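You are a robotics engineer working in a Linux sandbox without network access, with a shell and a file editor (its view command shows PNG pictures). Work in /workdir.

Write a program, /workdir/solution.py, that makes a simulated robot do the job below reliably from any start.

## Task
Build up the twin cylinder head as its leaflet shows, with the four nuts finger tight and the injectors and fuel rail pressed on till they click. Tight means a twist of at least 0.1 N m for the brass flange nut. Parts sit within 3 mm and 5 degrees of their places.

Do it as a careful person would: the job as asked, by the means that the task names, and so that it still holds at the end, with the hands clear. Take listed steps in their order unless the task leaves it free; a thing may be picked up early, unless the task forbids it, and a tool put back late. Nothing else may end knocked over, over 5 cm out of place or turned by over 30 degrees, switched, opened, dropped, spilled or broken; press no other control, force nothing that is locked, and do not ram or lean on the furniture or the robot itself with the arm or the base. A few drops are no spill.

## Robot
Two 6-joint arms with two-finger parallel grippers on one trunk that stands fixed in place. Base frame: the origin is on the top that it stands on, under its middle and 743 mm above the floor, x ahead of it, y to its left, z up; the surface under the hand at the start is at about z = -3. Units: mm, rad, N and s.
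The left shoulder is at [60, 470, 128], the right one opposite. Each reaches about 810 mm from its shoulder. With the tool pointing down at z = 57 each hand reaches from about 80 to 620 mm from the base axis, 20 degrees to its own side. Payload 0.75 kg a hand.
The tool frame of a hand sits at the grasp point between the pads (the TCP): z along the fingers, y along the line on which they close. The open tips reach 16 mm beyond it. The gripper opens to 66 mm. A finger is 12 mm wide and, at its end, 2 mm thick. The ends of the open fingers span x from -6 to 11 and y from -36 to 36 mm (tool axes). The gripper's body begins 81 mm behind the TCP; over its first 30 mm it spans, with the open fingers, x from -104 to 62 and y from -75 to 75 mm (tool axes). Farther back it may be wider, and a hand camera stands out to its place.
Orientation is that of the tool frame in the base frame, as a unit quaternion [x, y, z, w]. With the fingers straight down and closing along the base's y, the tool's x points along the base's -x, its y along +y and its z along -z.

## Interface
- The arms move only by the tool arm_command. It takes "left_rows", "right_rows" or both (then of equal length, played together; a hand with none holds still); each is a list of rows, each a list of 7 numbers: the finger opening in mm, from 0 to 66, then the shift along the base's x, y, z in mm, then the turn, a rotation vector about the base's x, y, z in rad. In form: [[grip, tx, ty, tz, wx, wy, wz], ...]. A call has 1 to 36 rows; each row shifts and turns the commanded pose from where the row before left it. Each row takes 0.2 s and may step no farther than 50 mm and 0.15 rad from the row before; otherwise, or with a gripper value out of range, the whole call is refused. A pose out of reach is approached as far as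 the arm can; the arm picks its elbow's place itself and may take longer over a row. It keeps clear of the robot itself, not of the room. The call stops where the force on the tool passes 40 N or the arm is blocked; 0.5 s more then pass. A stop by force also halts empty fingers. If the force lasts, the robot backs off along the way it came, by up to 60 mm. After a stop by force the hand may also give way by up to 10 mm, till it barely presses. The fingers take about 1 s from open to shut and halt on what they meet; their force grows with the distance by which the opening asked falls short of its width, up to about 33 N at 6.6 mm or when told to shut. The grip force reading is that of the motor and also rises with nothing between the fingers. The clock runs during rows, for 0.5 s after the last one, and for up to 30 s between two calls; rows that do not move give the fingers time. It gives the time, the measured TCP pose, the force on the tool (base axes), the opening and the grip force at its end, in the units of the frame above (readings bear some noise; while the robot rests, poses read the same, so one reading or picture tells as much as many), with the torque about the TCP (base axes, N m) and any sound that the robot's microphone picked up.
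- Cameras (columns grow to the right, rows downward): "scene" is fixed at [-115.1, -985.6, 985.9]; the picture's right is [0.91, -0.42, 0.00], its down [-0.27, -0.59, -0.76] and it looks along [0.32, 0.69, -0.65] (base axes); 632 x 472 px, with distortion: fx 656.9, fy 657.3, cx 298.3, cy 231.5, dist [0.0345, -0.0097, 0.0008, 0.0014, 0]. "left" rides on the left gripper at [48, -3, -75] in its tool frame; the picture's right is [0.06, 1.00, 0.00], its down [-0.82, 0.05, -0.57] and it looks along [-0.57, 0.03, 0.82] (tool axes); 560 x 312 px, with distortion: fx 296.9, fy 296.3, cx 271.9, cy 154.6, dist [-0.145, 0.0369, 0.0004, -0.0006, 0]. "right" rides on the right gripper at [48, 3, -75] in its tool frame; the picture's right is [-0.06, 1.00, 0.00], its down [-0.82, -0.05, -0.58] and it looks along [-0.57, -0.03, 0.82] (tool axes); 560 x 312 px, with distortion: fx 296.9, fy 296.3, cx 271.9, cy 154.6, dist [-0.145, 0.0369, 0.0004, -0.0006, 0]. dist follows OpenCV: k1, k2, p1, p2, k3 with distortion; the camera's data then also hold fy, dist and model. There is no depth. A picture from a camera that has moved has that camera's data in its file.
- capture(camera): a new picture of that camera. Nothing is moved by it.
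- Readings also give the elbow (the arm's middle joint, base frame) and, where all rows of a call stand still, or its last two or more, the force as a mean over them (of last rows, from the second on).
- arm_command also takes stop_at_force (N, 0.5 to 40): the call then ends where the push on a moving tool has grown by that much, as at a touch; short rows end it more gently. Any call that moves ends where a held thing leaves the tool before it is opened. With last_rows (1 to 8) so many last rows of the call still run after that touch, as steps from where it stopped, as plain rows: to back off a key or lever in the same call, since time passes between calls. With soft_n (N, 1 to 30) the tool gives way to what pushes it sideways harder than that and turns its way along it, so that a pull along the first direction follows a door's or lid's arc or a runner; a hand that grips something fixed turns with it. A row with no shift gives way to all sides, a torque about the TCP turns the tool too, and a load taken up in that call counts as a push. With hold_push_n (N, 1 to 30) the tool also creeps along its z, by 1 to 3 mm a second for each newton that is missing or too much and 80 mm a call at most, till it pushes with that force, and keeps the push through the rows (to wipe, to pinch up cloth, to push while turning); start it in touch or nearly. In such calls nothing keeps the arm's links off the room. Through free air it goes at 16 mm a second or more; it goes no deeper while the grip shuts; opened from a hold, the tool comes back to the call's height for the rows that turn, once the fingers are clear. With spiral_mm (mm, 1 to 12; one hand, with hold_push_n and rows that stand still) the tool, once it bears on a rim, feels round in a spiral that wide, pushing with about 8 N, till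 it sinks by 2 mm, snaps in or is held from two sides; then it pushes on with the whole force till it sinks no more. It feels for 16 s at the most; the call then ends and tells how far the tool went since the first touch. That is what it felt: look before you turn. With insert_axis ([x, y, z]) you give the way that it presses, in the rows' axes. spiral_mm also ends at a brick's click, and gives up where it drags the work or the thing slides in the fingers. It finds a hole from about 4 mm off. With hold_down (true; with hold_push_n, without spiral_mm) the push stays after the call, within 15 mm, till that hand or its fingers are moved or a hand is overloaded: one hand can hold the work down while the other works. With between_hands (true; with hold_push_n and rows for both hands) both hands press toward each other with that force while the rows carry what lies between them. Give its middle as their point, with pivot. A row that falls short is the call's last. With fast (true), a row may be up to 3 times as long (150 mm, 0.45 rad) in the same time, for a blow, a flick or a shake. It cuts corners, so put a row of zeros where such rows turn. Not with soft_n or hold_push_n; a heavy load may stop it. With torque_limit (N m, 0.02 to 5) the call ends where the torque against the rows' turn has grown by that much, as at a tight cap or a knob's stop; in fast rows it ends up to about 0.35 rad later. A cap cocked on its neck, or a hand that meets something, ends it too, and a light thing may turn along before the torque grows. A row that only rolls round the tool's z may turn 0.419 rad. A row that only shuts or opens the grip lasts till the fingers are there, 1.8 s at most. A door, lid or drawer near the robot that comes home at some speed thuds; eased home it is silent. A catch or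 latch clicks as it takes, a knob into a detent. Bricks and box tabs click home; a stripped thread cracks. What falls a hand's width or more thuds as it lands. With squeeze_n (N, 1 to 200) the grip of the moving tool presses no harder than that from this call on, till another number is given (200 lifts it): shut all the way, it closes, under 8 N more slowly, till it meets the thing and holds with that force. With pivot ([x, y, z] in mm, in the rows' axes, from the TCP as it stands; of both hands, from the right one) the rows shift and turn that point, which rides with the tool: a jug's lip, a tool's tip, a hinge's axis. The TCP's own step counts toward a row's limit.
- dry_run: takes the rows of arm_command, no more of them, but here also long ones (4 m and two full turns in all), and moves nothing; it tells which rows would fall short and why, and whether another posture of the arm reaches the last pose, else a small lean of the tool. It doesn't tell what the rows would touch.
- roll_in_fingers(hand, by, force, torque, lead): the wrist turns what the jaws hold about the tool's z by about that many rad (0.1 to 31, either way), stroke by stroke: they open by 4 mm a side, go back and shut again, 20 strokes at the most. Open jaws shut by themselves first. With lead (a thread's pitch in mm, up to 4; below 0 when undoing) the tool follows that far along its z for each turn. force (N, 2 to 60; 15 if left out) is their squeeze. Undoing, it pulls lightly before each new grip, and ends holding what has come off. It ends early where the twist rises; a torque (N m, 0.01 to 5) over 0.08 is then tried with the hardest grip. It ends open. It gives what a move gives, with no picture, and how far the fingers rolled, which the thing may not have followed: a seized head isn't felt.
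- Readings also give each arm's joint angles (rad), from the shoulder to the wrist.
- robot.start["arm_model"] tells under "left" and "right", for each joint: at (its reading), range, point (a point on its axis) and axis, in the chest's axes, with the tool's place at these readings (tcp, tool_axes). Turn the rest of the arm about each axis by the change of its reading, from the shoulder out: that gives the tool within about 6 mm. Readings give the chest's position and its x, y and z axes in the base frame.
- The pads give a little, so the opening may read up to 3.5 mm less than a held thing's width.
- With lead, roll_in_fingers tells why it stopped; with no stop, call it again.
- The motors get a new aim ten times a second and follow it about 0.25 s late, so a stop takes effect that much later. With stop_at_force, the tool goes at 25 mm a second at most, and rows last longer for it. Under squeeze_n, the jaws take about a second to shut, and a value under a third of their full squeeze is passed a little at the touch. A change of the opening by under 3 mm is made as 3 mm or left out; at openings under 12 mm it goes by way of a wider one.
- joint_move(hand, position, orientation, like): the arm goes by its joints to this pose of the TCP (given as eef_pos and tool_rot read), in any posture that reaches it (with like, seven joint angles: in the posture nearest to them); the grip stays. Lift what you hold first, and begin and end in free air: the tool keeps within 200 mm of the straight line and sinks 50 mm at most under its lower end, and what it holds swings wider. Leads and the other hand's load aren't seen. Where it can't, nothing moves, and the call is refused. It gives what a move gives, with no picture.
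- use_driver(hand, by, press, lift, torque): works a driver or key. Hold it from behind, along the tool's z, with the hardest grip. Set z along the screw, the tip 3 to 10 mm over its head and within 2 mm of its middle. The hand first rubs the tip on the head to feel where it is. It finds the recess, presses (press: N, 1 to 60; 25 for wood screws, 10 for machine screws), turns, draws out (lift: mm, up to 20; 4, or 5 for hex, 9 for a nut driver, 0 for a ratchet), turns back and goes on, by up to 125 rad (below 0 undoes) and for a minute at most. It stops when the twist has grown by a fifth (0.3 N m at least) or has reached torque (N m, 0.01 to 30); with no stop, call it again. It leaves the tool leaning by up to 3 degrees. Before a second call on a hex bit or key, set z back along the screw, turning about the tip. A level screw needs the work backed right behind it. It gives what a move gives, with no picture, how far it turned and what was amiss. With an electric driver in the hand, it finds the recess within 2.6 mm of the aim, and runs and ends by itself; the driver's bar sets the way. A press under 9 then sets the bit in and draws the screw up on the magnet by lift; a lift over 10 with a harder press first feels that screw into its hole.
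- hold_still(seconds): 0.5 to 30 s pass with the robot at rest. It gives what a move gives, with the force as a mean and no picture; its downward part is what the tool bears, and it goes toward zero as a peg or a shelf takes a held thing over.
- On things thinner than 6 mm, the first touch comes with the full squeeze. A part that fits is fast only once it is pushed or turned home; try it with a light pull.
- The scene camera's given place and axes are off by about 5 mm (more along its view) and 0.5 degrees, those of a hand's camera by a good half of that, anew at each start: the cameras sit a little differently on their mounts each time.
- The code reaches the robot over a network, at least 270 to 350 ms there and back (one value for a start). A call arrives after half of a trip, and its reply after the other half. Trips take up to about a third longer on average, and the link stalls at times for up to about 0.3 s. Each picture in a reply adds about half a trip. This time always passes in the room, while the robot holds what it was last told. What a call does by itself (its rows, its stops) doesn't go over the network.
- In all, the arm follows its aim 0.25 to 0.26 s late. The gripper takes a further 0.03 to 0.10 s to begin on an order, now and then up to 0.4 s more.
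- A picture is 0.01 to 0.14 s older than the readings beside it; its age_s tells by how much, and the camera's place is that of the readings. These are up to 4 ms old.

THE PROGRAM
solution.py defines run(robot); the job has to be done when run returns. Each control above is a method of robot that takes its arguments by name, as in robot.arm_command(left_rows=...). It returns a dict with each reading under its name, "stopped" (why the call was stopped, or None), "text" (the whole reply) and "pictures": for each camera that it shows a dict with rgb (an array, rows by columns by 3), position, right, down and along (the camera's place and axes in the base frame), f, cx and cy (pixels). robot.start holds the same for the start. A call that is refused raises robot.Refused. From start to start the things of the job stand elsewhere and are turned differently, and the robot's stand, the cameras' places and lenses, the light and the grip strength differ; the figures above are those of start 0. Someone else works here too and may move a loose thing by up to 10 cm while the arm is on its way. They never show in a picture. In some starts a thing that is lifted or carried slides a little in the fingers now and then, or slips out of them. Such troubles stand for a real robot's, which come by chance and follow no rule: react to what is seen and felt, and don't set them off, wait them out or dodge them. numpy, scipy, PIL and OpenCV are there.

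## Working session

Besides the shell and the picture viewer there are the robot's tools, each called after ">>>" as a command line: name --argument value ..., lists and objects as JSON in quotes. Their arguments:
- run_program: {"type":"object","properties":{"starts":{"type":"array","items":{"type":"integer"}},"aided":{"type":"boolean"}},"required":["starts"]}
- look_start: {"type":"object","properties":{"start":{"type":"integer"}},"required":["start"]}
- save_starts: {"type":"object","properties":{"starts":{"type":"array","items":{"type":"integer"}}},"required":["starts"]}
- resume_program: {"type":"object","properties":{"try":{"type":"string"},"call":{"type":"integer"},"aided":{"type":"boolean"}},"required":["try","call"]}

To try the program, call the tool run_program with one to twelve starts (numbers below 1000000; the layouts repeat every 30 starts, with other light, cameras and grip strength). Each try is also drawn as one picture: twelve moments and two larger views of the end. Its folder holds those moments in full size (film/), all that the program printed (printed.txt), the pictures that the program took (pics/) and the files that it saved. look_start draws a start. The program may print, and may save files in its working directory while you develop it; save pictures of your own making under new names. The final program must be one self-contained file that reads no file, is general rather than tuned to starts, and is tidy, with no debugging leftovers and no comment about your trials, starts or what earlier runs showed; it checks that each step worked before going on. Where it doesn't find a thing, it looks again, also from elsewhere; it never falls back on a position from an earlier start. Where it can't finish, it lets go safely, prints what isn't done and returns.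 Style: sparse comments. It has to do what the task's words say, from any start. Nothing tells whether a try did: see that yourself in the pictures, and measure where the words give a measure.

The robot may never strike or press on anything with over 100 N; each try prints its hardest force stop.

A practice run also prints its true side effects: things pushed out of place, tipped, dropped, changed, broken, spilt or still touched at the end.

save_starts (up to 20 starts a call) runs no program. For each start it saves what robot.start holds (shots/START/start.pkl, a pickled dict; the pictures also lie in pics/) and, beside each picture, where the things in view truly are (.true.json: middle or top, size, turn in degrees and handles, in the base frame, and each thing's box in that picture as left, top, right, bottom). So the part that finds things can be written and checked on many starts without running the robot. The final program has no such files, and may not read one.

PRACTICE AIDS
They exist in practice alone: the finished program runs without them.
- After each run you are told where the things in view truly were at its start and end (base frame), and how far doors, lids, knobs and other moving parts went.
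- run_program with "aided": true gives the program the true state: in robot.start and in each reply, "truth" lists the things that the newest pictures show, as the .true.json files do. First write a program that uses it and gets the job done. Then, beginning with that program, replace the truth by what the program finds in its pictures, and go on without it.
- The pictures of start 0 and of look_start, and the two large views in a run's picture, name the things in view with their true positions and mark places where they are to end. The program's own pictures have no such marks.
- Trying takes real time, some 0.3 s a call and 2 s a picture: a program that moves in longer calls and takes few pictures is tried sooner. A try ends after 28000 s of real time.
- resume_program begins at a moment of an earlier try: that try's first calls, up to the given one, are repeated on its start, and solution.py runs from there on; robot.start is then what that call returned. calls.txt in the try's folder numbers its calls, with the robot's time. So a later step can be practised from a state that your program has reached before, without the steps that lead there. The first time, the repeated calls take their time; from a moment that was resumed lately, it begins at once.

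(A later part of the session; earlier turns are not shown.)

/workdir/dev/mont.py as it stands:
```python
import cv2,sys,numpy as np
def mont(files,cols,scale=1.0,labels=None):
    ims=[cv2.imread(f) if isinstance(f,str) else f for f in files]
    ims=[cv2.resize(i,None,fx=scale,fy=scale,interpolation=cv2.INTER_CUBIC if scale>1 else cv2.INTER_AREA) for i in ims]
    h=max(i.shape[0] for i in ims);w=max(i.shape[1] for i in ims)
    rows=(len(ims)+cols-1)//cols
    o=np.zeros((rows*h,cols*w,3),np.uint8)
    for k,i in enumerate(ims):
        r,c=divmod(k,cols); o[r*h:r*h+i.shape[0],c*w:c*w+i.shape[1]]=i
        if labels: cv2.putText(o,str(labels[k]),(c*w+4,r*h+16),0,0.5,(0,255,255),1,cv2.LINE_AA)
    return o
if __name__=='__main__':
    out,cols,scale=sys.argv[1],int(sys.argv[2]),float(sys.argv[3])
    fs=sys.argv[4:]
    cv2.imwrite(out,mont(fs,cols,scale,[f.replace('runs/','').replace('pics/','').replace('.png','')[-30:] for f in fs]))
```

View /workdir/v/a.jpg

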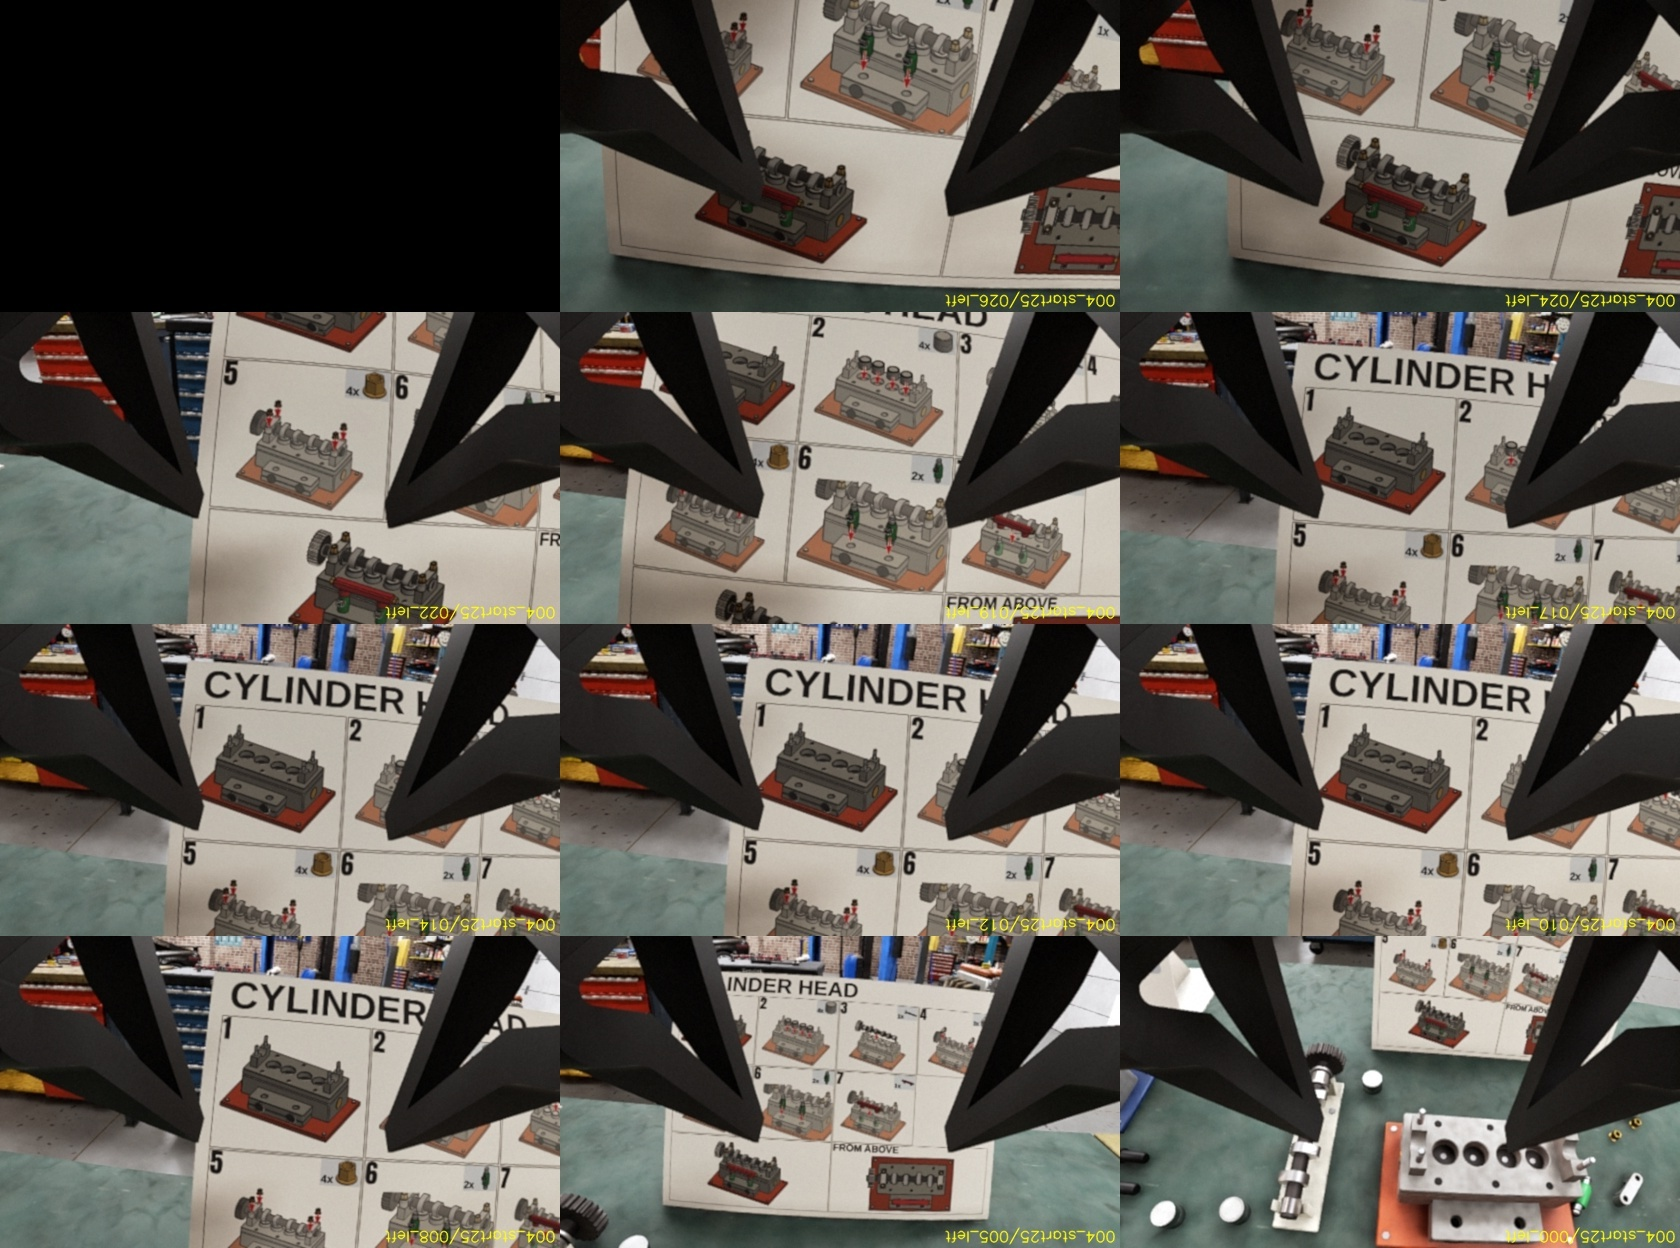

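```bash
cd /workdir; cat runs/004_start25/calls.txt | cut -c1-150| head -8; cat > /tmp/k.py <<'E'
import pickle,numpy as np
from scipy.spatial.transform import Rotation as Rot
np.set_printoptions(precision=3,suppress=True,linewidth=200)
for s in (25,3):
  d=pickle.load(open(f'shots/{s}/start.pkl','rb'))
  for h in('left','right'):
    m=d['arm_model'][h]
    T=np.eye(4)
    print(h)
    for a,p,ax in zip(m['at'],m['point'],m['axis']):
        ax=np.array(ax);p=np.array(p)
        if not ax.any(): continue
        print((T[:3,:3]@p+T[:3,3]).round(1),T[:3,:3]@ax)
        R=Rot.from_rotvec(-a*ax/np.linalg.norm(ax)).as_matrix();M=np.eye(4);M[:3,:3]=R;M[:3,3]=p-R@p;T=T@M
    print(T[:3,:3]@m['tcp']+T[:3,3],(T[:3,:3]@np.array(m['tool_axes']).T).T.ravel())
log=pickle.load(open('runs/004_start25/log.pkl','rb'))
for n,k,r in log:
    if 'left_rows' in k and n=='arm_command':
        print(np.array(k['left_rows']).sum(0)[1:4],r['left_eef_pos'],r['left_joint angles'],[ (a,b) for a,b in r.items() if a not in log[0][2]])
import glob,json
for s in range(0,30,4):
    d=pickle.load(open(f'shots/{s}/start.pkl','rb'))
    for h in('left','right'):
        p=d['pictures'][h];R=Rot.from_quat(d[h+'_tool_rot']).as_matrix()
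        print(s,h,R.T@(p['position']-d[h+'_eef_pos']),R.T@p['right'],R.T@p['along'],p['f'],p['fy'],p['cx'],p['cy'],p['dist'],p['rgb'].shape)
E
python3 /tmp/k.py
```

```text
1 3.5 s arm_command
2 3.9 s capture
3 4.4 s dry_run
4 6.9 s arm_command
5 7.3 s capture
6 10.6 s arm_command
7 10.9 s capture
8 12.2 s arm_command
left
[ 60. 470. -48.] [ 0.  0. -1.]
[ 60. 470.   0.] [-0.  1.  0.]
[119.6 470.  300. ] [-0.  1.  0.]
[119.6 470.  500. ] [-0. -0. -1.]
[119.6 470.  600. ] [-0.  1. -0.]
[119.6 470.  704.7] [-0. -0. -1.]
[119.486 469.998 799.722] [ 1.    -0.001  0.001  0.001  1.    -0.    -0.001  0.     1.   ]
right
[  60. -470.  -48.] [0. 0. 1.]
[  60. -470.    0.] [0. 1. 0.]
[ 119.6 -470.   300. ] [ 0.  1. -0.]
[ 119.5 -470.   500. ] [-0.  0.  1.]
[ 119.5 -469.9  600. ] [ 0.  1. -0.]
[ 119.5 -469.9  704.8] [-0.  0.  1.]
[ 119.371 -469.953  799.736] [ 1.     0.001  0.001 -0.001  1.    -0.    -0.001  0.     1.   ]
left
[ 60. 470. -48.] [ 0.  0. -1.]
[ 60. 470.   0.] [-0.  1.  0.]
[119.6 470.  300. ] [-0.  1.  0.]
[119.6 470.  500. ] [-0. -0. -1.]
[119.6 470.  600.1] [-0.  1.  0.]
[119.6 470.  704.9] [-0.  0. -1.]
[119.558 470.024 799.769] [ 1.    -0.001  0.001  0.001  1.     0.    -0.001 -0.     1.   ]
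right
[  60. -470.  -48.] [0. 0. 1.]
[  60. -470.    0.] [0. 1. 0.]
[ 119.5 -470.   300.1] [0. 1. 0.]
[ 119.6 -470.   500. ] [-0.  0.  1.]
[ 119.6 -470.   600.1] [ 0.  1. -0.]
[ 119.6 -470.   704.8] [-0.  0.  1.]
[ 119.469 -470.019  799.784] [ 1.     0.001  0.001 -0.001  1.    -0.    -0.001  0.     1.   ]
[ 117.405 -179.22   -36.872] [412.7, 16.6, 264.1] [1.054, 0.81, 0.0, 0.246, -0.44, 1.791, 0.888] [('left hand out of reach, approached as far as the arm can', 'row 8 (row 8: the arm is stretched; short by 10.0 mm and 0.017 rad)'), ("left joints allow a turn about the tool's z of", [3.84, -2.094])]
[184.677 153.8   -26.015] [596.4, 170.2, 234.9] [0.6, 0.752, 0.0, 0.471, -0.283, 1.484, 0.559] [("left joints allow a turn about the tool's z of", [3.491, -2.443])]
[   0.977 -104.8      3.185] [597.3, 160.7, 234.5] [0.613, 0.862, 0.0, 0.26, -0.286, 1.585, 0.545] [('left hand out of reach, approached as far as the arm can', 'row 1 (row 1: the arm is stretched; short by 16.0 mm and 0.0 rad)'), ("left joints allow a turn about the tool's z of", [3.491, -2.443])]
[   0.077 -201.3      3.585] [596.2, 158.2, 233.8] [0.618, 0.864, 0.0, 0.257, -0.288, 1.587, 0.546] [('left hand out of reach, approached as far as the arm can', 'row 1 (row 1: the arm is stretched; short by 26.0 mm and 0.0 rad)'), ("left joints allow a turn about the tool's z of", [3.491, -2.443])]
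[   1.177 -303.8      4.285] [595.4, 156.7, 233.7] [0.621, 0.874, 0.0, 0.236, -0.29, 1.597, 0.546] [('left hand out of reach, approached as far as the arm can', 'row 1 (row 1: the arm is stretched; short by 26.0 mm and 0.0 rad)'), ("left joints allow a turn about the tool's z of", [3.491, -2.443])]
[ -25.023 -197.3    -70.615] [593.2, 150.3, 228.7] [0.634, 0.888, 0.0, 0.227, -0.295, 1.599, 0.553] [('left hand out of reach, approached as far as the arm can', 'row 1 (row 1: the arm is stretched; short by 17.0 mm and 0.0 rad)'), ("left joints allow a turn about the tool's z of", [3.491, -2.443])]
[-22.823 -84.9   -65.615] [571.9, 87.2, 184.4] [0.749, 0.977, 0.0, 0.215, -0.346, 1.541, 0.689] [('left hand out of reach, approached as far as the arm can', 'row 4 (row 4: the arm is stretched; short by 28.0 mm and 0.0 rad)'), ("left joints allow a turn about the tool's z of", [3.665, -2.269])]
[ -1.523  83.2   -21.315] [569.3, 169.6, 138.5] [0.634, 0.59, 0.0, 1.079, -0.34, 1.101, 0.723] [("left joints allow a turn about the tool's z of", [3.665, -2.269])]
[-15.944 -52.2   -44.111] [554.9, 118.8, 115.2] [0.67, 0.822, 0.0, 0.688, -0.166, 1.398, 0.691] [("left joints allow a turn about the tool's z of", [3.665, -2.269])]
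[  -1.544 -211.4    -20.811] [554.1, 86.4, 111.8] [0.714, 1.045, 0.0, 0.269, -0.171, 1.597, 0.696] [('left hand out of reach, approached as far as the arm can', 'row 2 (row 2: the arm is stretched; short by 21.0 mm and 0.0 rad)'), ("left joints allow a turn about the tool's z of", [3.665, -2.269])]
0 left [ 46.849  -2.002 -74.639] [ 0.061  0.998 -0.002] [-0.572  0.036  0.819] 296.9 296.3 271.9 154.6 [-0.145  0.037  0.    -0.001  0.   ] (312, 560, 3)
0 right [ 45.9     3.332 -75.772] [-0.058  0.998  0.   ] [-0.574 -0.034  0.818] 296.9 296.3 271.9 154.6 [-0.145  0.037  0.    -0.001  0.   ] (312, 560, 3)
4 left [ 46.897  -2.254 -74.453] [0.059 0.998 0.   ] [-0.575  0.034  0.818] 296.9 296.3 271.9 154.6 [-0.145  0.037  0.    -0.001  0.   ] (312, 560, 3)
4 right [ 45.799   3.385 -75.565] [-0.061  0.998  0.001] [-0.575 -0.036  0.817] 296.9 296.3 271.9 154.6 [-0.145  0.037  0.    -0.001  0.   ] (312, 560, 3)
8 left [ 46.848  -2.05  -74.531] [ 0.062  0.998 -0.001] [-0.575  0.037  0.818] 296.9 296.3 271.9 154.6 [-0.145  0.037  0.    -0.001  0.   ] (312, 560, 3)
8 right [ 45.507   3.545 -75.661] [-0.058  0.998 -0.001] [-0.574 -0.033  0.818] 296.9 296.3 271.9 154.6 [-0.145  0.037  0.    -0.001  0.   ] (312, 560, 3)
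12 left [ 46.652  -1.711 -74.438] [0.061 0.998 0.003] [-0.573  0.033  0.819] 296.9 296.3 271.9 154.6 [-0.145  0.037  0.    -0.001  0.   ] (312, 560, 3)
12 right [ 45.7     3.535 -75.759] [-0.058  0.998  0.002] [-0.574 -0.035  0.818] 296.9 296.3 271.9 154.6 [-0.145  0.037  0.    -0.001  0.   ] (312, 560, 3)
16 left [ 47.049  -1.952 -74.642] [ 0.058  0.998 -0.001] [-0.573  0.034  0.819] 296.9 296.3 271.9 154.6 [-0.145  0.037  0.    -0.001  0.   ] (312, 560, 3)
16 right [ 45.506   3.443 -75.577] [-0.062  0.998  0.   ] [-0.573 -0.036  0.819] 296.9 296.3 271.9 154.6 [-0.145  0.037  0.    -0.001  0.   ] (312, 560, 3)
20 left [ 46.998  -1.753 -74.548] [ 0.059  0.998 -0.001] [-0.574  0.035  0.818] 296.9 296.3 271.9 154.6 [-0.145  0.037  0.    -0.001  0.   ] (312, 560, 3)
20 right [ 45.906   3.546 -75.558] [-0.061  0.998  0.   ] [-0.575 -0.035  0.818] 296.9 296.3 271.9 154.6 [-0.145  0.037  0.    -0.001  0.   ] (312, 560, 3)
24 left [ 46.894  -2.194 -74.758] [0.06  0.998 0.   ] [-0.574  0.034  0.818] 296.9 296.3 271.9 154.6 [-0.145  0.037  0.    -0.001  0.   ] (312, 560, 3)
24 right [ 45.862   3.503 -75.657] [-0.06   0.998  0.   ] [-0.574 -0.035  0.818] 296.9 296.3 271.9 154.6 [-0.145  0.037  0.    -0.001  0.   ] (312, 560, 3)
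28 left [ 47.049  -1.85  -74.723] [0.06  0.998 0.001] [-0.575  0.034  0.818] 296.9 296.3 271.9 154.6 [-0.145  0.037  0.    -0.001  0.   ] (312, 560, 3)
28 right [ 45.947   3.389 -75.54 ] [-0.06   0.998  0.001] [-0.575 -0.035  0.817] 296.9 296.3 271.9 154.6 [-0.145  0.037  0.    -0.001  0.   ] (312, 560, 3)
```

>>> save_starts --starts '[30,55,85,1025]'

```text
shots/30: start.pkl, pics/000_scene.true.json, pics/000_right.true.json, pics/000_left.true.json
shots/55: start.pkl, pics/000_scene.true.json, pics/000_right.true.json, pics/000_left.true.json
shots/85: start.pkl, pics/000_scene.true.json, pics/000_right.true.json, pics/000_left.true.json
shots/1025: start.pkl, pics/000_scene.true.json, pics/000_right.true.json, pics/000_left.true.json
```

```bash
cd /workdir; cat > /tmp/k.py <<'E'
import pickle,numpy as np,json
from scipy.spatial.transform import Rotation as Rot
np.set_printoptions(precision=3,suppress=True,linewidth=200)
for s in (25,55,85,1025):
    d=pickle.load(open(f'shots/{s}/start.pkl','rb'))
    print(s,d['pictures']['scene']['position'],d['pictures']['left']['f'],d['left_eef_pos'],[(t['centre'],t['size'],t['yaw']) for t in json.load(open(f'shots/{s}/pics/000_scene.true.json'))['things'] if t['name'] in('camshaft','fuel rail')])
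log=pickle.load(open('runs/004_start25/log.pkl','rb'))
for n,k,r in log:
    if 'left_eef_pos' in r: d=r
    if 'left' in r['pictures']:
        h='left';p=r['pictures'][h];R=Rot.from_quat(d[h+'_tool_rot']).as_matrix()
        print(R.T@(p['position']-d[h+'_eef_pos']),R.T@p['right'],R.T@p['along'],p['age_s'])
E
python3 /tmp/k.py;  python3 dev/mont.py v/a.jpg 3 1 shots/{25,55,85}/pics/000_left.png shots/{25,55,85}/pics/000_right.png shots/{3,12,20}/pics/000_left.png shots/{3,12,20}/pics/000_right.png
```

```text
25 [  76.5 -558.3  835.6] 296.9 [301.2, 187.4, 301.0] [([415.0, 292.0, 33.0], [239.0, 59.0, 59.0], 178.0), ([151.0, -152.0, 6.0], [131.0, 21.0, 26.0], -155.0)]
55 [ -48.4 -326.   950.3] 296.9 [299.4, 190.0, 264.2] [([415.0, 292.0, 33.0], [239.0, 59.0, 59.0], 178.0), ([151.0, -152.0, 6.0], [131.0, 21.0, 26.0], -155.0)]
85 [  53.8 -586.6  797.5] 296.9 [303.2, 184.0, 290.1] [([415.0, 292.0, 33.0], [239.0, 59.0, 59.0], 178.0), ([151.0, -152.0, 6.0], [131.0, 21.0, 26.0], -155.0)]
1025 [ -37.  -713.8  465.2] 296.9 [329.1, 132.4, 273.2] [([491.0, 173.0, 21.0], [274.0, 67.0, 67.0], 83.0), ([106.0, -201.0, 8.0], [150.0, 24.0, 30.0], 75.0)]
[ 47.007  -2.219 -74.479] [ 0.061  0.998 -0.   ] [-0.575  0.035  0.817] 0.037
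[ 46.932  -1.629 -74.766] [ 0.06   0.998 -0.   ] [-0.575  0.035  0.817] 0.043
[ 46.849  -1.921 -74.714] [ 0.061  0.998 -0.001] [-0.574  0.036  0.818] 0.036
[ 46.622  -2.077 -74.529] [ 0.062  0.998 -0.001] [-0.573  0.037  0.818] 0.017
[ 46.772  -1.879 -75.075] [ 0.062  0.998 -0.002] [-0.573  0.037  0.819] 0.034
[ 46.723  -2.164 -75.286] [0.061 0.998 0.   ] [-0.575  0.035  0.817] 0.037
[ 47.047  -1.698 -74.338] [ 0.06   0.998 -0.   ] [-0.575  0.035  0.818] 0.019
[ 46.696  -1.799 -74.529] [0.061 0.998 0.001] [-0.574  0.034  0.818] 0.025
[ 46.841  -2.029 -74.882] [0.061 0.998 0.   ] [-0.574  0.035  0.818] 0.026
[ 46.828  -1.906 -74.883] [ 0.061  0.998 -0.   ] [-0.573  0.035  0.819] 0.029
```

View /workdir/v/a.jpg

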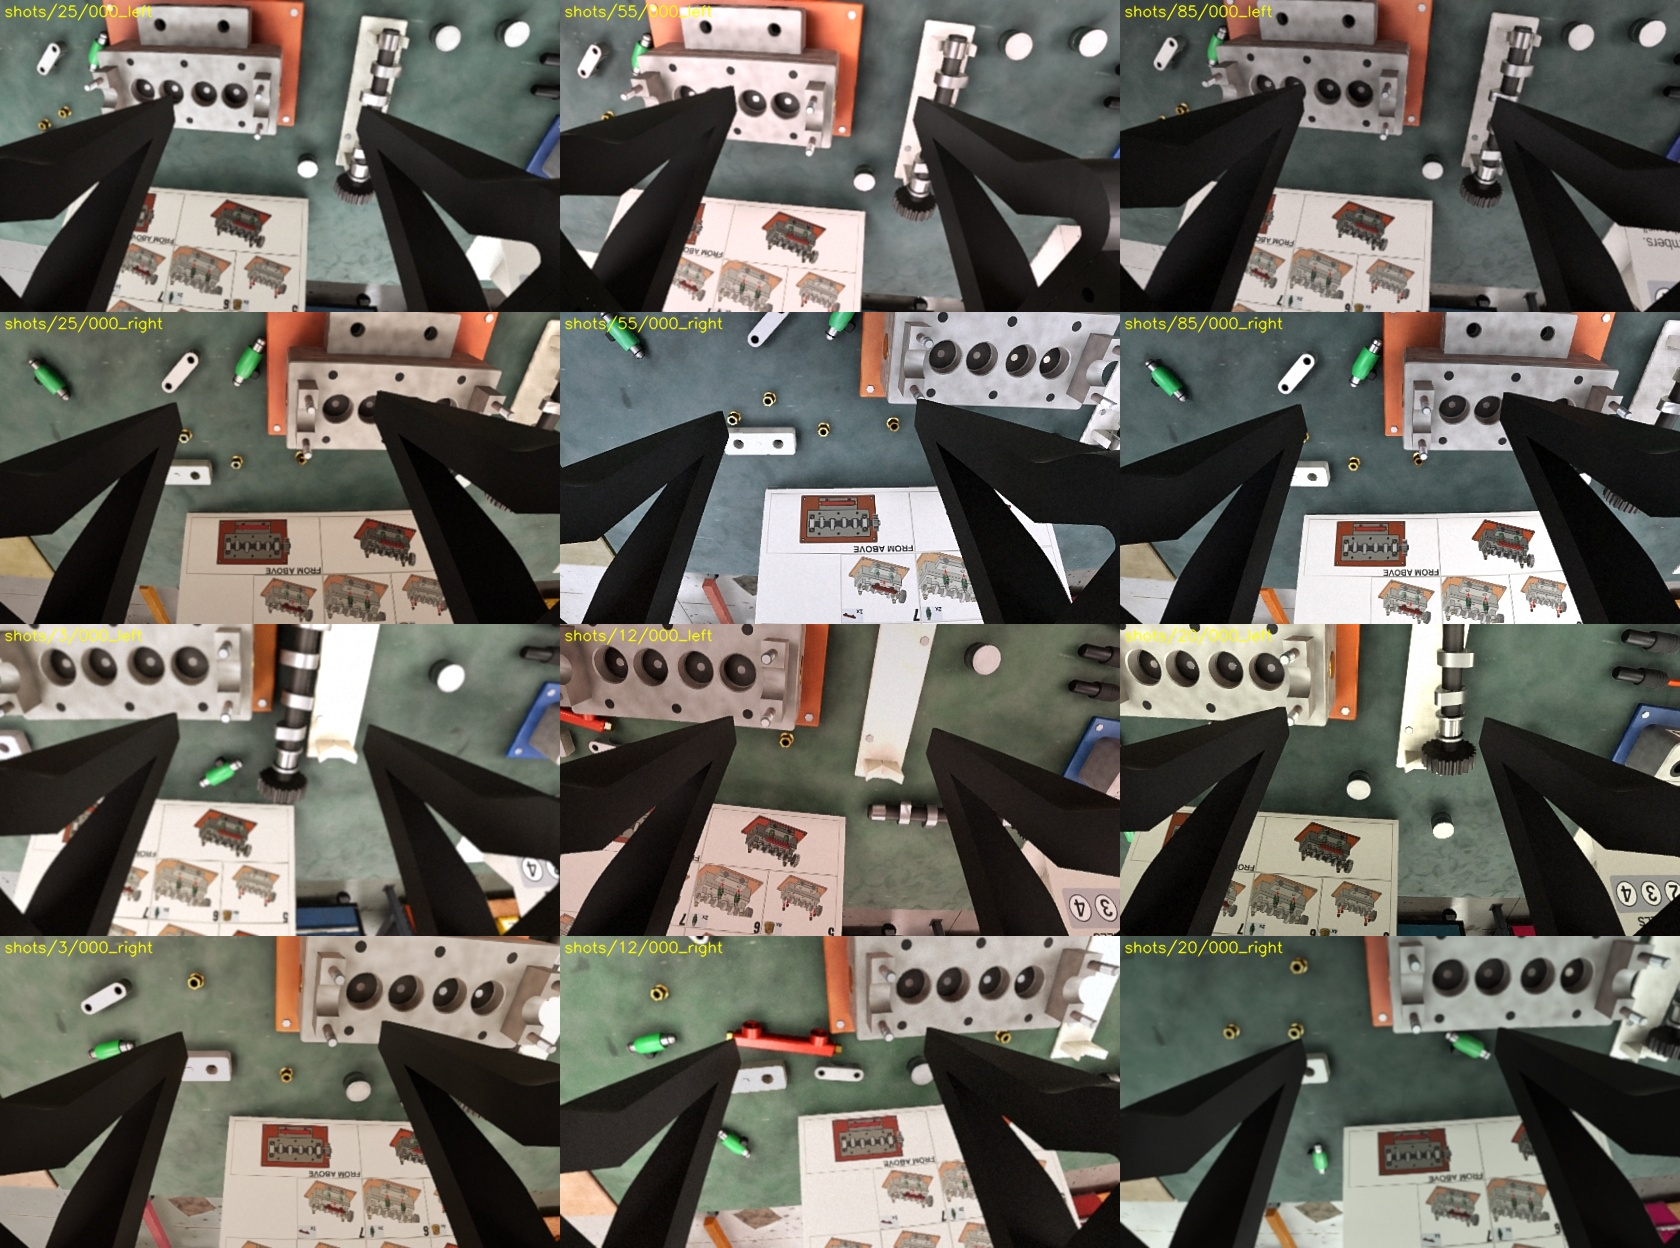

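```bash
cd /workdir; cat > dev/base.py <<'E'
import numpy as np, pickle, time, cv2
from scipy.spatial.transform import Rotation as Rot
np.set_printoptions(precision=3,suppress=True,linewidth=200)
SIDE={'left':-1.,'right':1.}
LO=np.array([-3.054,-1.815,0.30,-3.054,-1.832,-3.054]); HI=np.array([3.054,1.221,3.106,3.054,2.199,3.054])
def rot(v): return Rot.from_rotvec(v).as_matrix()
def rv(R): return Rot.from_matrix(R).as_rotvec()
def Rz(a): c,s=np.cos(a),np.sin(a); return np.array([[c,-s,0],[s,c,0],[0,0,1.]])
def Ry(a): c,s=np.cos(a),np.sin(a); return np.array([[c,0,s],[0,1.,0],[-s,0,c]])
def Rx(a): c,s=np.cos(a),np.sin(a); return np.array([[1.,0,0],[0,c,-s],[0,s,c]])
DOWN=np.diag([-1.,1,-1])
def shoulder(h): return np.array([60,-470*SIDE[h],127.9])
def fk(h,q):
    s=SIDE[h]; A=Rz(s*q[0])@Ry(q[1]); B=A@Ry(q[2]); R=B@Rz(s*q[3])@Ry(q[4])@Rz(s*q[5])
    return shoulder(h)+A@[59.55,0,300]+B[:,2]*300+R[:,2]*199.8,R
def ik(h,p,R):
    s=SIDE[h]; w=np.array(p)-R[:,2]*199.8-shoulder(h)
    a=np.arctan2(w[1],w[0]); r=np.hypot(w[0],w[1]); L=np.hypot(59.55,300); g=np.arctan2(59.55,300)
    c=(r*r+w[2]**2-L*L-300**2)/(2*L*300)
    if abs(c)>1: return None
    e=np.arccos(c); q2=np.arctan2(r,w[2])-np.arctan2(300*np.sin(e),L+300*c)-g; q3=e+g
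    M=(Rz(a)@Ry(q2+q3)).T@R
    q=np.array([s*a,q2,q3,s*np.arctan2(M[1,2],M[0,2]),np.arccos(np.clip(M[2,2],-1,1)),s*np.arctan2(M[2,1],-M[2,0])])
    return q if (q>LO).all() and (q<HI).all() else None
def jq(r,h): return np.delete(np.array(r[h+'_joint angles']),2)
CAMP={'left':np.array([46.85,-2.0,-74.6]),'right':np.array([45.8,3.45,-75.6])}
class Rig:
    def __init__(s,robot):
        s.robot=robot; s.st=robot.start; s.log=[]; s.truth=robot.start.get('truth')
        s.cmd={h:s.pose(h) for h in SIDE}; s.g={h:66 for h in SIDE}
        s.log.append(('start',{},s.pack(robot.start),dict(s.cmd)))
    def pack(s,r):
        r=dict(r); r['pictures']={c:{**p,'rgb':cv2.imencode('.png',p['rgb'][...,::-1])[1]} for c,p in r['pictures'].items()}; return r
    def pose(s,h): return np.array(s.st[h+'_eef_pos']),fk(h,jq(s.st,h))[1]
    def call(s,n,**k):
        for h in SIDE:
            if n=='arm_command' and h+'_rows' in k:
                k[h+'_rows']=[[float(x) for x in r] for r in k[h+'_rows']]
                p,R=s.cmd[h]
                for r in k[h+'_rows']: p=p+r[1:4]; R=rot(r[4:])@R; s.g[h]=r[0]
                s.cmd[h]=(p,R)
        r=getattr(s.robot,n)(**k)
        s.log.append((n,k,s.pack(r),dict(s.cmd)))
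        if 'left_eef_pos' in r: s.st=r
        s.truth=r.get('truth')
        ex={a:b for a,b in r.items() if not a.startswith(('left_','right_','chest','left joints','right joints')) and a not in('t','text','truth','pictures','taken') and b is not None}
        if ex: print(len(s.log)-1,n,ex)
        return r
    def rows(s,h,rows,**k): return s.call('arm_command',**{h+'_rows':rows},**k)
    def move(s,h,p,R,g=None,rest=1,**k):
        g=s.g[h] if g is None else g
        p0,R0=s.cmd[h]; q0=ik(h,p0,R0); q1=ik(h,p,R)
        if q1 is None: print('unreachable',h,p); return None
        if q0 is None: q0=jq(s.st,h)
        p=np.array(p,float)
        n=int(max(np.linalg.norm(p-p0)/30,np.abs(q1-q0).max()/.10))+1
        while 1:
            rows=[];a,A=p0,R0
            for i in range(1,n+1):
                b=p0+(p-p0)*i/n; B=fk(h,q0+(q1-q0)*i/n)[1]
                rows.append([g,*(b-a),*rv(B@A.T)]);a,A=b,B
            if max(np.linalg.norm(r[4:]) for r in rows)<.145: break
            n+=2
        rows+=[[g,0,0,0,0,0,0]]*rest
        for i in range(0,len(rows),36):
            r=s.rows(h,rows[i:i+36],**k)
            if r['stopped']: break
        return r
    def cap(s,c): return s.call('capture',camera=c)
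    def view(s,h,P,dist,yaw,pitch,roll=0,up=.3):
        R=Rz(np.radians(yaw))@Ry(np.radians(pitch))@Rx(np.radians(roll))@DOWN
        d=np.array([-.574,0,.818])+up*np.array([.818,0,.574]); d/=np.linalg.norm(d)
        return np.array(P)-R@(d*dist+CAMP[h]),R
    def save(s): pickle.dump(s.log,open('log.pkl','wb'))
E
cat > solution.py <<'E'
import sys; sys.path.insert(0,'/workdir/dev')
from base import *
def run(robot):
    g=Rig(robot); rng=np.random.default_rng(0)
    T=g.truth
    for h,o in(('left','right'),('right','left')):
        sg=SIDE[h]
        g.move(o,[330,430*sg,280],DOWN)
        k=0
        while k<28:
            P=np.array([340+rng.uniform(-50,30),rng.uniform(-70,70),70]); 
            p,R=g.view(h,P,rng.uniform(170,330),sg*50+rng.uniform(-140,140),rng.uniform(-40,30),rng.uniform(-25,25))
            if p[2]<165 or ik(h,p,R) is None or ik(h,p,R)[2]<.55 or p[0]>440 or (p-R[:,2]*200)[0]>480 or abs(ik(h,p,R)[3])>1.2 or ik(h,p,R)[4]>2.1: continue
            g.move(h,p,R,rest=2); g.cap(h); k+=1
        g.move(h,[330,-250*sg,160],DOWN)
        print('steps',len(g.log))
        for ax in range(3):
            for st in [2]*8+[-2]*12+[2]*4:
                d=np.zeros(3);d[ax]=st
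                g.rows(h,[[66,*d,0,0,0]])
        g.move(h,[330,-250*sg,280],DOWN)
    g.save()
E
```

```text
(no output)
```

>>> run_program --starts '[12,20,42]' --aided true

```text
start 12: the program ran to its end; ended at 461 s after 264 calls; force stops 0; side effects: none; picture: runs/006_start12/film.png
truly, at the start (base frame, mm): shimmed tappet middle [319.0, 312.0, 8.0], turned -44.0 degrees; shimmed tappet middle [246.0, 346.0, 8.0], turned 11.0 degrees; shimmed tappet middle [476.0, -27.0, 8.0], turned 12.0 degrees; shimmed tappet middle [131.0, 144.0, 8.0], turned -149.0 degrees; camshaft middle [534.0, 342.0, 18.0], turned -87.0 degrees; cam bearing cap middle [258.0, -281.0, 4.0], turned 126.0 degrees; cam bearing cap middle [465.0, -139.0, 4.0], turned 168.0 degrees; brass flange nut middle [442.0, 93.0, 1.0], turned -28.0 degrees; brass flange nut middle [569.0, -381.0, 1.0], turned -136.0 degrees; brass flange nut middle [173.0, 23.0, 1.0], turned 61.0 degrees; brass flange nut middle [331.0, -339.0, 1.0], turned 148.0 degrees; port injector middle [571.0, -312.0, 4.0], turned 120.0 degrees; port injector middle [394.0, -371.0, 4.0], turned 3.0 degrees; fuel rail middle [409.0, -202.0, 5.0], turned 75.0 degrees; cylinder head leaflet middle [638.0, -17.0, 117.0], turned -93.0 degrees; long lead boot middle [293.0, 478.0, 4.0], turned -2.0 degrees
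truly, at the end (base frame, mm): shimmed tappet middle [246.0, 346.0, 8.0], turned 11.0 degrees; shimmed tappet middle [476.0, -27.0, 8.0], turned 12.0 degrees; shimmed tappet middle [131.0, 144.0, 8.0], turned -149.0 degrees; camshaft middle [534.0, 342.0, 18.0], turned -87.0 degrees; cam bearing cap middle [258.0, -281.0, 4.0], turned 126.0 degrees; cam bearing cap middle [465.0, -139.0, 4.0], turned 168.0 degrees; brass flange nut middle [442.0, 93.0, 1.0], turned -28.0 degrees; brass flange nut middle [569.0, -381.0, 1.0], turned -136.0 degrees; brass flange nut middle [173.0, 23.0, 1.0], turned 61.0 degrees; brass flange nut middle [331.0, -339.0, 1.0], turned 148.0 degrees; port injector middle [571.0, -312.0, 4.0], turned 120.0 degrees; port injector middle [394.0, -371.0, 4.0], turned 3.0 degrees; fuel rail middle [409.0, -202.0, 5.0], turned 75.0 degrees; long lead boot middle [335.0, 484.0, 4.0], turned -2.0 degrees; long lead boot middle [293.0, 478.0, 4.0], turned -2.0 degrees; long lead boot middle [251.0, 487.0, 4.0], turned -2.0 degrees
steps 61
steps 192

start 20: the program ran to its end; ended at 461 s after 264 calls; force stops 0; side effects: none; picture: runs/006_start20/film.png
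truly, at the start (base frame, mm): shimmed tappet middle [469.0, 337.0, 4.0], turned -107.0 degrees; shimmed tappet middle [520.0, 104.0, 4.0], turned -16.0 degrees; shimmed tappet middle [233.0, 313.0, 4.0], turned -96.0 degrees; shimmed tappet middle [594.0, 228.0, 4.0], turned 113.0 degrees; camshaft middle [341.0, 205.0, 31.0], turned -175.0 degrees; cam bearing cap middle [141.0, -1.0, 0.0], turned 53.0 degrees; cam bearing cap middle [82.0, -151.0, 0.0], turned -22.0 degrees; brass flange nut middle [391.0, -354.0, -3.0], turned -98.0 degrees; brass flange nut middle [403.0, -271.0, -3.0], turned 94.0 degrees; brass flange nut middle [131.0, -107.0, -3.0], turned -75.0 degrees; brass flange nut middle [327.0, -245.0, -3.0], turned 143.0 degrees; port injector middle [451.0, -60.0, 0.0], turned -35.0 degrees; port injector middle [627.0, -302.0, 0.0], turned -99.0 degrees; fuel rail middle [205.0, -323.0, 1.0], turned -174.0 degrees; cylinder head leaflet middle [673.0, -47.0, 119.0], turned -93.0 degrees; long lead boot middle [310.0, 451.0, 0.0], turned -4.0 degrees
truly, at the end (base frame, mm): shimmed tappet middle [520.0, 104.0, 4.0], turned -16.0 degrees; shimmed tappet middle [233.0, 313.0, 4.0], turned -96.0 degrees; shimmed tappet middle [594.0, 228.0, 4.0], turned 113.0 degrees; camshaft middle [341.0, 205.0, 31.0], turned -175.0 degrees; cam bearing cap middle [141.0, -1.0, 0.0], turned 53.0 degrees; cam bearing cap middle [82.0, -151.0, 0.0], turned -22.0 degrees; brass flange nut middle [391.0, -354.0, -3.0], turned -98.0 degrees; brass flange nut middle [403.0, -271.0, -3.0], turned 94.0 degrees; brass flange nut middle [131.0, -107.0, -3.0], turned -75.0 degrees; brass flange nut middle [327.0, -245.0, -3.0], turned 143.0 degrees; port injector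 middle [451.0, -60.0, 0.0], turned -35.0 degrees; port injector middle [627.0, -302.0, 0.0], turned -99.0 degrees; fuel rail middle [205.0, -323.0, 1.0], turned -174.0 degrees; long lead boot middle [310.0, 451.0, 0.0], turned -4.0 degrees; long lead boot middle [353.0, 457.0, 0.0], turned -4.0 degrees; long lead boot middle [269.0, 462.0, 0.0], turned -4.0 degrees
steps 61
steps 192

start 42: the program ran to its end; ended at 474 s after 264 calls; force stops 0; side effects: none; picture: runs/006_start42/film.png
truly, at the start (base frame, mm): shimmed tappet middle [319.0, 312.0, 8.0], turned -44.0 degrees; shimmed tappet middle [247.0, 346.0, 8.0], turned 11.0 degrees; shimmed tappet middle [476.0, -28.0, 8.0], turned 12.0 degrees; shimmed tappet middle [131.0, 144.0, 8.0], turned -149.0 degrees; camshaft middle [534.0, 342.0, 18.0], turned -87.0 degrees; cam bearing cap middle [258.0, -282.0, 4.0], turned 126.0 degrees; cam bearing cap middle [465.0, -139.0, 4.0], turned 168.0 degrees; brass flange nut middle [442.0, 93.0, 1.0], turned -28.0 degrees; brass flange nut middle [568.0, -381.0, 1.0], turned -136.0 degrees; brass flange nut middle [173.0, 23.0, 1.0], turned 61.0 degrees; brass flange nut middle [331.0, -339.0, 1.0], turned 148.0 degrees; port injector middle [571.0, -312.0, 4.0], turned 120.0 degrees; port injector middle [394.0, -372.0, 4.0], turned 3.0 degrees; fuel rail middle [409.0, -202.0, 5.0], turned 75.0 degrees; cylinder head leaflet middle [638.0, -18.0, 117.0], turned -93.0 degrees; long lead boot middle [293.0, 478.0, 4.0], turned -2.0 degrees
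truly, at the end (base frame, mm): shimmed tappet middle [319.0, 312.0, 8.0], turned -44.0 degrees; shimmed tappet middle [247.0, 346.0, 8.0], turned 11.0 degrees; shimmed tappet middle [476.0, -28.0, 8.0], turned 12.0 degrees; shimmed tappet middle [131.0, 144.0, 8.0], turned -149.0 degrees; camshaft middle [534.0, 342.0, 18.0], turned -87.0 degrees; cam bearing cap middle [258.0, -282.0, 4.0], turned 126.0 degrees; cam bearing cap middle [465.0, -139.0, 4.0], turned 168.0 degrees; brass flange nut middle [442.0, 93.0, 1.0], turned -28.0 degrees; brass flange nut middle [568.0, -381.0, 1.0], turned -136.0 degrees; brass flange nut middle [173.0, 23.0, 1.0], turned 61.0 degrees; brass flange nut middle [331.0, -339.0, 1.0], turned 148.0 degrees; port injector middle [571.0, -312.0, 4.0], turned 120.0 degrees; port injector middle [394.0, -372.0, 4.0], turned 3.0 degrees; fuel rail middle [409.0, -202.0, 5.0], turned 75.0 degrees; long lead boot middle [335.0, 484.0, 4.0], turned -2.0 degrees; long lead boot middle [293.0, 478.0, 4.0], turned -2.0 degrees
steps 61
steps 192
```

```bash
cd /workdir; cat > /tmp/k.py <<'E'
import sys; sys.path.insert(0,'/workdir/dev')
from base import *
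np.set_printoptions(precision=1)
for s in (12,20,42):
  log=pickle.load(open(f'runs/006_start{s}/log.pkl','rb'))
  for h in SIDE:
    E=[];
    for i,(n,k,r,cmd) in enumerate(log):
        if h+'_rows' in k:
            qc=ik(h,*cmd[h]); q=jq(r,h)
            if len(k[h+'_rows'])>2: E.append(np.r_[(qc-q)*1000,np.sign(q-qp[h])])
            elif s==12 and h=='left' and (i<85 or i>108): print(i,np.array(r[h+'_eef_pos']),cmd[h][0],(qc-q)*1000,(q-qp[h])*1000,r[h+'_force'])
        if 'left_eef_pos' in r: qp={a:jq(r,a) for a in SIDE}
    E=np.array(E)
    print(s,h,' | '.join('%.1f±%.1f %.1f±%.1f'%(E[E[:,6+j]>0,j].mean(),E[E[:,6+j]>0,j].std(),E[E[:,6+j]<0,j].mean(),E[E[:,6+j]<0,j].std()) for j in range(6)))
E
python3 /tmp/k.py; python3 dev/mont.py v/a.jpg 3 1 $(ls runs/006_start12/pics/*left.png | sed -n 2,13p)
```

```text
38 [166.6  31.5 203.7] [171.2  28.9 199.1] [-14.3  14.1 -10.7   9.3  -7.2 -11.5] [0. 0. 2. 0. 0. 4.] [-0.1, 0.2, 2.5]
61 [327.  250.8 158. ] [332. 250. 160.] [ -1.9   4.  -13.   -9.   -3.4   6.1] [-2.  0.  0.  0. -2. -1.] [1.9, -2.4, 1.1]
62 [327.8 251.5 157.9] [334. 250. 160.] [ -2.5   9.  -19.   -9.   -2.4   2.5] [-3.  0.  0.  0.  0.  0.] [-0.8, -0.4, -1.6]
63 [330.2 252.1 159.5] [336. 250. 160.] [ -1.   13.9 -20.   -9.   -1.4   3. ] [-5.  0. -5.  0.  0. -4.] [-1.5, 1.6, -2.0]
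64 [332.  251.6 161.6] [338. 250. 160.] [ -2.5  18.9 -17.   -7.   -2.3  -0.5] [-2.  0. -9. -2.  2.  0.] [-2.4, 1.3, -1.7]
65 [332.9 252.1 162.3] [340. 250. 160.] [ -4.   23.9 -22.1  -7.   -1.3  -2. ] [-2.  0. -1.  0.  0. -2.] [-2.6, 1.3, -1.6]
66 [335.3 252.4 164. ] [342. 250. 160.] [ -2.5  28.9 -22.2  -7.   -0.2  -0.5] [-5.  0. -6.  0.  0. -5.] [-3.6, 1.6, -1.2]
67 [337.  252.4 164.1] [344. 250. 160.] [ -1.9  31.  -23.4  -7.    1.   -0.9] [-4.  3. -5.  0.  0. -3.] [-3.7, 2.4, -1.9]
68 [338.9 252.1 164.1] [346. 250. 160.] [ -4.3  31.  -22.6  -7.    2.1  -2.3] [-1.  5. -7.  0.  0. -2.] [-3.5, 2.1, -1.2]
69 [339.3 251.9 164.3] [344. 250. 160.] [ -0.9  24.  -14.4  -7.   -0.    1.1] [ 0.  2. -2.  0.  1.  0.] [-0.5, 0.7, 0.1]
70 [339.3 251.9 164.3] [342. 250. 160.] [ 2.5 18.9 -8.2 -7.  -1.2  4.5] [0. 0. 0. 0. 0. 0.] [1.6, -0.5, 1.2]
71 [337.5 252.  162.4] [340. 250. 160.] [ 5.  13.9 -8.1 -7.  -2.3  8. ] [1. 0. 6. 0. 0. 0.] [2.4, -1.7, 0.7]
72 [335.8 251.7 161.3] [338. 250. 160.] [ 4.5  8.9 -7.  -7.  -3.3  8.5] [4. 0. 5. 0. 0. 3.] [2.2, -2.0, 1.6]
73 [334.  251.5 159.9] [336. 250. 160.] [ 3.   3.9 -6.  -7.  -4.4  6. ] [5. 0. 5. 0. 0. 6.] [3.1, -1.7, 0.6]
74 [331.6 251.  157.9] [334. 250. 160.] [ 2.5 -1.  -7.  -7.  -4.4  6.5] [ 4.  0.  7.  0. -1.  3.] [3.1, -2.3, -0.3]
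75 [329.6 251.6 157. ] [332. 250. 160.] [ 3.1 -3.  -6.  -7.  -5.4  6.1] [ 3. -3.  5.  0.  0.  4.] [4.8, -3.2, 1.3]
76 [327.9 251.5 157. ] [330. 250. 160.] [ 2.7 -3.9 -6.1 -7.  -6.4  6.7] [ 4. -4.  6.  0.  0.  3.] [4.6, -2.4, 0.9]
77 [325.3 251.1 156.8] [328. 250. 160.] [ 1.4 -5.9 -7.2 -7.  -7.3  3.4] [ 5. -3.  7.  0.  0.  7.] [4.0, -2.5, 0.7]
78 [323.7 250.9 157.1] [326. 250. 160.] [ 2.  -4.8 -4.4 -7.  -8.2  5. ] [ 3. -6.  3.  0.  0.  2.] [3.6, -2.8, 0.7]
79 [322.  251.2 157. ] [324. 250. 160.] [ 1.7 -6.7 -3.6 -7.  -7.1  5.7] [ 4. -3.  5.  0. -2.  3.] [4.9, -2.7, 2.0]
80 [319.7 250.4 157.8] [322. 250. 160.] [ 0.5 -4.6 -3.9 -7.  -8.   3.5] [ 5. -7.  6.  0.  0.  6.] [3.9, -2.8, 0.6]
81 [319.4 250.7 157.6] [324. 250. 160.] [ -3.3   0.3 -10.6  -7.   -7.1  -0.3] [0. 0. 1. 0. 0. 0.] [1.0, -2.8, -0.2]
82 [319.7 250.9 157.5] [326. 250. 160.] [ -5.    5.2 -16.4  -7.   -6.2  -4. ] [-2.  0.  0.  0.  0.  0.] [0.3, 0.0, -1.0]
83 [320.6 252.1 157.6] [328. 250. 160.] [ -5.6  10.1 -21.2  -7.   -5.3  -3.6] [-3.  0. -1.  0.  0. -4.] [-1.6, 0.8, -1.6]
84 [322.9 252.2 159.3] [330. 250. 160.] [ -4.3  15.1 -21.1  -7.   -4.4  -2.3] [-5.  0. -6.  0.  0. -5.] [-2.2, 0.9, -2.2]
109 [325.4 250.9 162.9] [330. 250. 162.] [ -4.3  13.6 -14.2  -7.    0.2  -2.3] [-1.  0.  2.  0.  2. -2.] [-0.4, -0.3, -1.1]
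110 [324.5 251.6 163.1] [330. 250. 164.] [ -4.3  12.1 -19.3  -7.   -0.3  -2.3] [0. 0. 0. 0. 7. 0.] [-1.5, 1.1, -1.5]
111 [324.2 251.7 164.2] [330. 250. 166.] [ -4.3  10.7 -19.5  -7.   -0.7  -2.3] [ 0.  0. -5.  0.  7.  0.] [-2.2, 0.2, -2.4]
112 [324.7 252.1 165.9] [330. 250. 168.] [ -2.3   9.4 -19.7  -7.    0.9  -0.3] [-2.  0. -5.  0.  5. -2.] [-1.4, 0.1, -2.2]
113 [324.4 251.9 166.8] [330. 250. 170.] [ -2.3   8.1 -20.9  -7.    2.4  -0.3] [ 0.  0. -4.  0.  5.  0.] [-0.8, 0.5, -2.0]
114 [324.9 251.6 169.4] [330. 250. 172.] [ -2.3   6.8 -17.2  -7.   -0.   -0.3] [ 0.  0. -9.  0.  9.  0.] [-1.1, 0.3, -1.9]
115 [324.7 251.8 171.1] [330. 250. 174.] [ -2.3   5.6 -17.6  -7.   -2.4  -0.3] [ 0.  0. -5.  0.  9.  0.] [-0.3, 0.1, -2.9]
116 [324.9 251.6 172.5] [330. 250. 176.] [ -2.3   4.4 -17.9  -7.    1.1  -0.3] [ 0.  0. -5.  0.  3.  0.] [0.2, 0.5, -3.4]
117 [324.9 251.6 172.6] [330. 250. 174.] [ -2.3   5.6 -12.6  -7.   -5.4  -0.3] [0. 0. 0. 0. 0. 0.] [0.0, 0.6, -0.8]
118 [325.7 251.  172.5] [330. 250. 172.] [-2.3  6.8 -7.2 -7.  -7.  -0.3] [ 0.  0.  0.  0. -5.  0.] [1.6, -2.2, 0.9]
119 [326.7 250.2 172.4] [330. 250. 170.] [-2.3  8.1 -3.9 -7.  -8.6 -0.3] [ 0.  0.  2.  0. -5.  0.] [2.7, -1.6, 1.4]
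120 [326.1 250.8 170.4] [330. 250. 168.] [-2.3  9.4 -5.7 -7.  -9.1 -0.3] [ 0.  0.  7.  0. -6.  0.] [2.4, -1.5, 1.5]
121 [326.  250.6 168.5] [330. 250. 166.] [-2.3 10.7 -5.5 -7.  -8.7 -0.3] [ 0.  0.  5.  0. -7.  0.] [2.0, -1.7, 1.4]
122 [326.3 250.6 167. ] [330. 250. 164.] [-2.3 12.1 -5.3 -7.  -7.3 -0.3] [ 0.  0.  5.  0. -8.  0.] [1.7, -1.8, 0.5]
123 [326.1 250.6 166. ] [330. 250. 162.] [-2.3 13.6 -4.2 -7.  -9.8 -0.3] [ 0.  0.  4.  0. -4.  0.] [2.3, -2.7, 1.7]
124 [326.3 250.5 164.3] [330. 250. 160.] [-2.3 15.1 -4.1 -7.  -7.4 -0.3] [ 0.  0.  5.  0. -9.  0.] [1.5, -1.5, 1.8]
125 [326.3 250.6 163.2] [330. 250. 158.] [-2.3 16.6 -2.  -7.  -8.9 -0.3] [ 0.  0.  3.  0. -5.  0.] [1.8, -0.3, 0.5]
126 [326.1 250.7 161.1] [330. 250. 156.] [-2.3 18.1 -4.1 -7.  -6.5 -0.3] [ 0.  0.  7.  0. -9.  0.] [0.7, -1.3, 1.4]
127 [325.9 250.8 159.6] [330. 250. 154.] [-2.3 19.7 -5.1 -7.  -8.  -0.3] [ 0.  0.  6.  0. -5.  0.] [1.4, -1.3, 1.8]
128 [325.8 251.1 157.8] [330. 250. 152.] [-2.3 21.4 -7.2 -7.  -7.6 -0.3] [ 0.  0.  7.  0. -7.  0.] [1.6, -1.2, 2.4]
129 [325.6 251.3 157.7] [330. 250. 154.] [ -2.3  19.7 -12.1  -7.   -1.   -0.3] [0. 0. 0. 0. 0. 0.] [-1.6, 0.1, 0.2]
130 [324.9 251.9 157.7] [330. 250. 156.] [ -2.3  18.1 -17.1  -7.   -1.5  -0.3] [0. 0. 0. 0. 7. 0.] [-2.0, 1.3, -0.8]
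131 [324.1 252.2 158.4] [330. 250. 158.] [ -2.3  16.6 -20.   -7.    0.1  -0.3] [ 0.  0. -2.  0.  5.  0.] [-2.3, 1.2, -1.4]
132 [324.8 251.7 160.3] [330. 250. 160.] [ -2.3  15.1 -18.1  -7.   -0.4  -0.3] [ 0.  0. -7.  0.  7.  0.] [-2.1, 1.5, -2.3]
12 left -5.3±5.9 -2.7±9.6 | 17.2±17.5 -18.2±13.0 | 1.5±15.7 -19.7±24.2 | 1.4±18.7 -3.3±14.0 | -0.4±19.3 -14.2±20.5 | -6.9±13.0 -1.5±8.7
12 right -0.7±5.6 -4.3±6.6 | -11.0±31.9 -23.4±18.1 | 13.3±17.9 23.2±56.9 | -2.1±12.6 -8.3±12.5 | -21.4±38.5 -18.3±19.4 | -1.1±9.0 3.0±10.0
20 left -5.3±6.5 -4.0±8.4 | 17.4±17.6 -17.9±13.0 | 0.4±14.6 -22.4±25.2 | 1.2±18.4 -3.6±15.6 | -1.3±20.4 -12.9±21.6 | -6.7±12.3 -1.0±7.5
20 right -0.3±7.4 -3.9±6.3 | -10.7±32.1 -25.0±18.8 | 17.3±19.9 23.4±57.1 | -3.5±14.6 -8.3±15.2 | -19.6±41.0 -21.2±23.5 | -3.1±8.4 4.5±11.1
42 left -6.9±5.6 -5.5±8.0 | 18.0±19.5 -19.9±12.9 | 1.5±12.4 -23.3±29.9 | 1.9±17.6 -3.7±14.0 | -0.9±23.9 -12.2±18.4 | -7.5±12.5 -4.0±7.6
42 right 0.6±6.9 -0.8±8.0 | -11.9±30.5 -23.8±18.8 | 17.3±19.4 26.4±60.6 | -4.6±14.9 -10.1±14.6 | -22.3±41.8 -22.8±24.1 | 0.6±10.5 4.8±12.9
```

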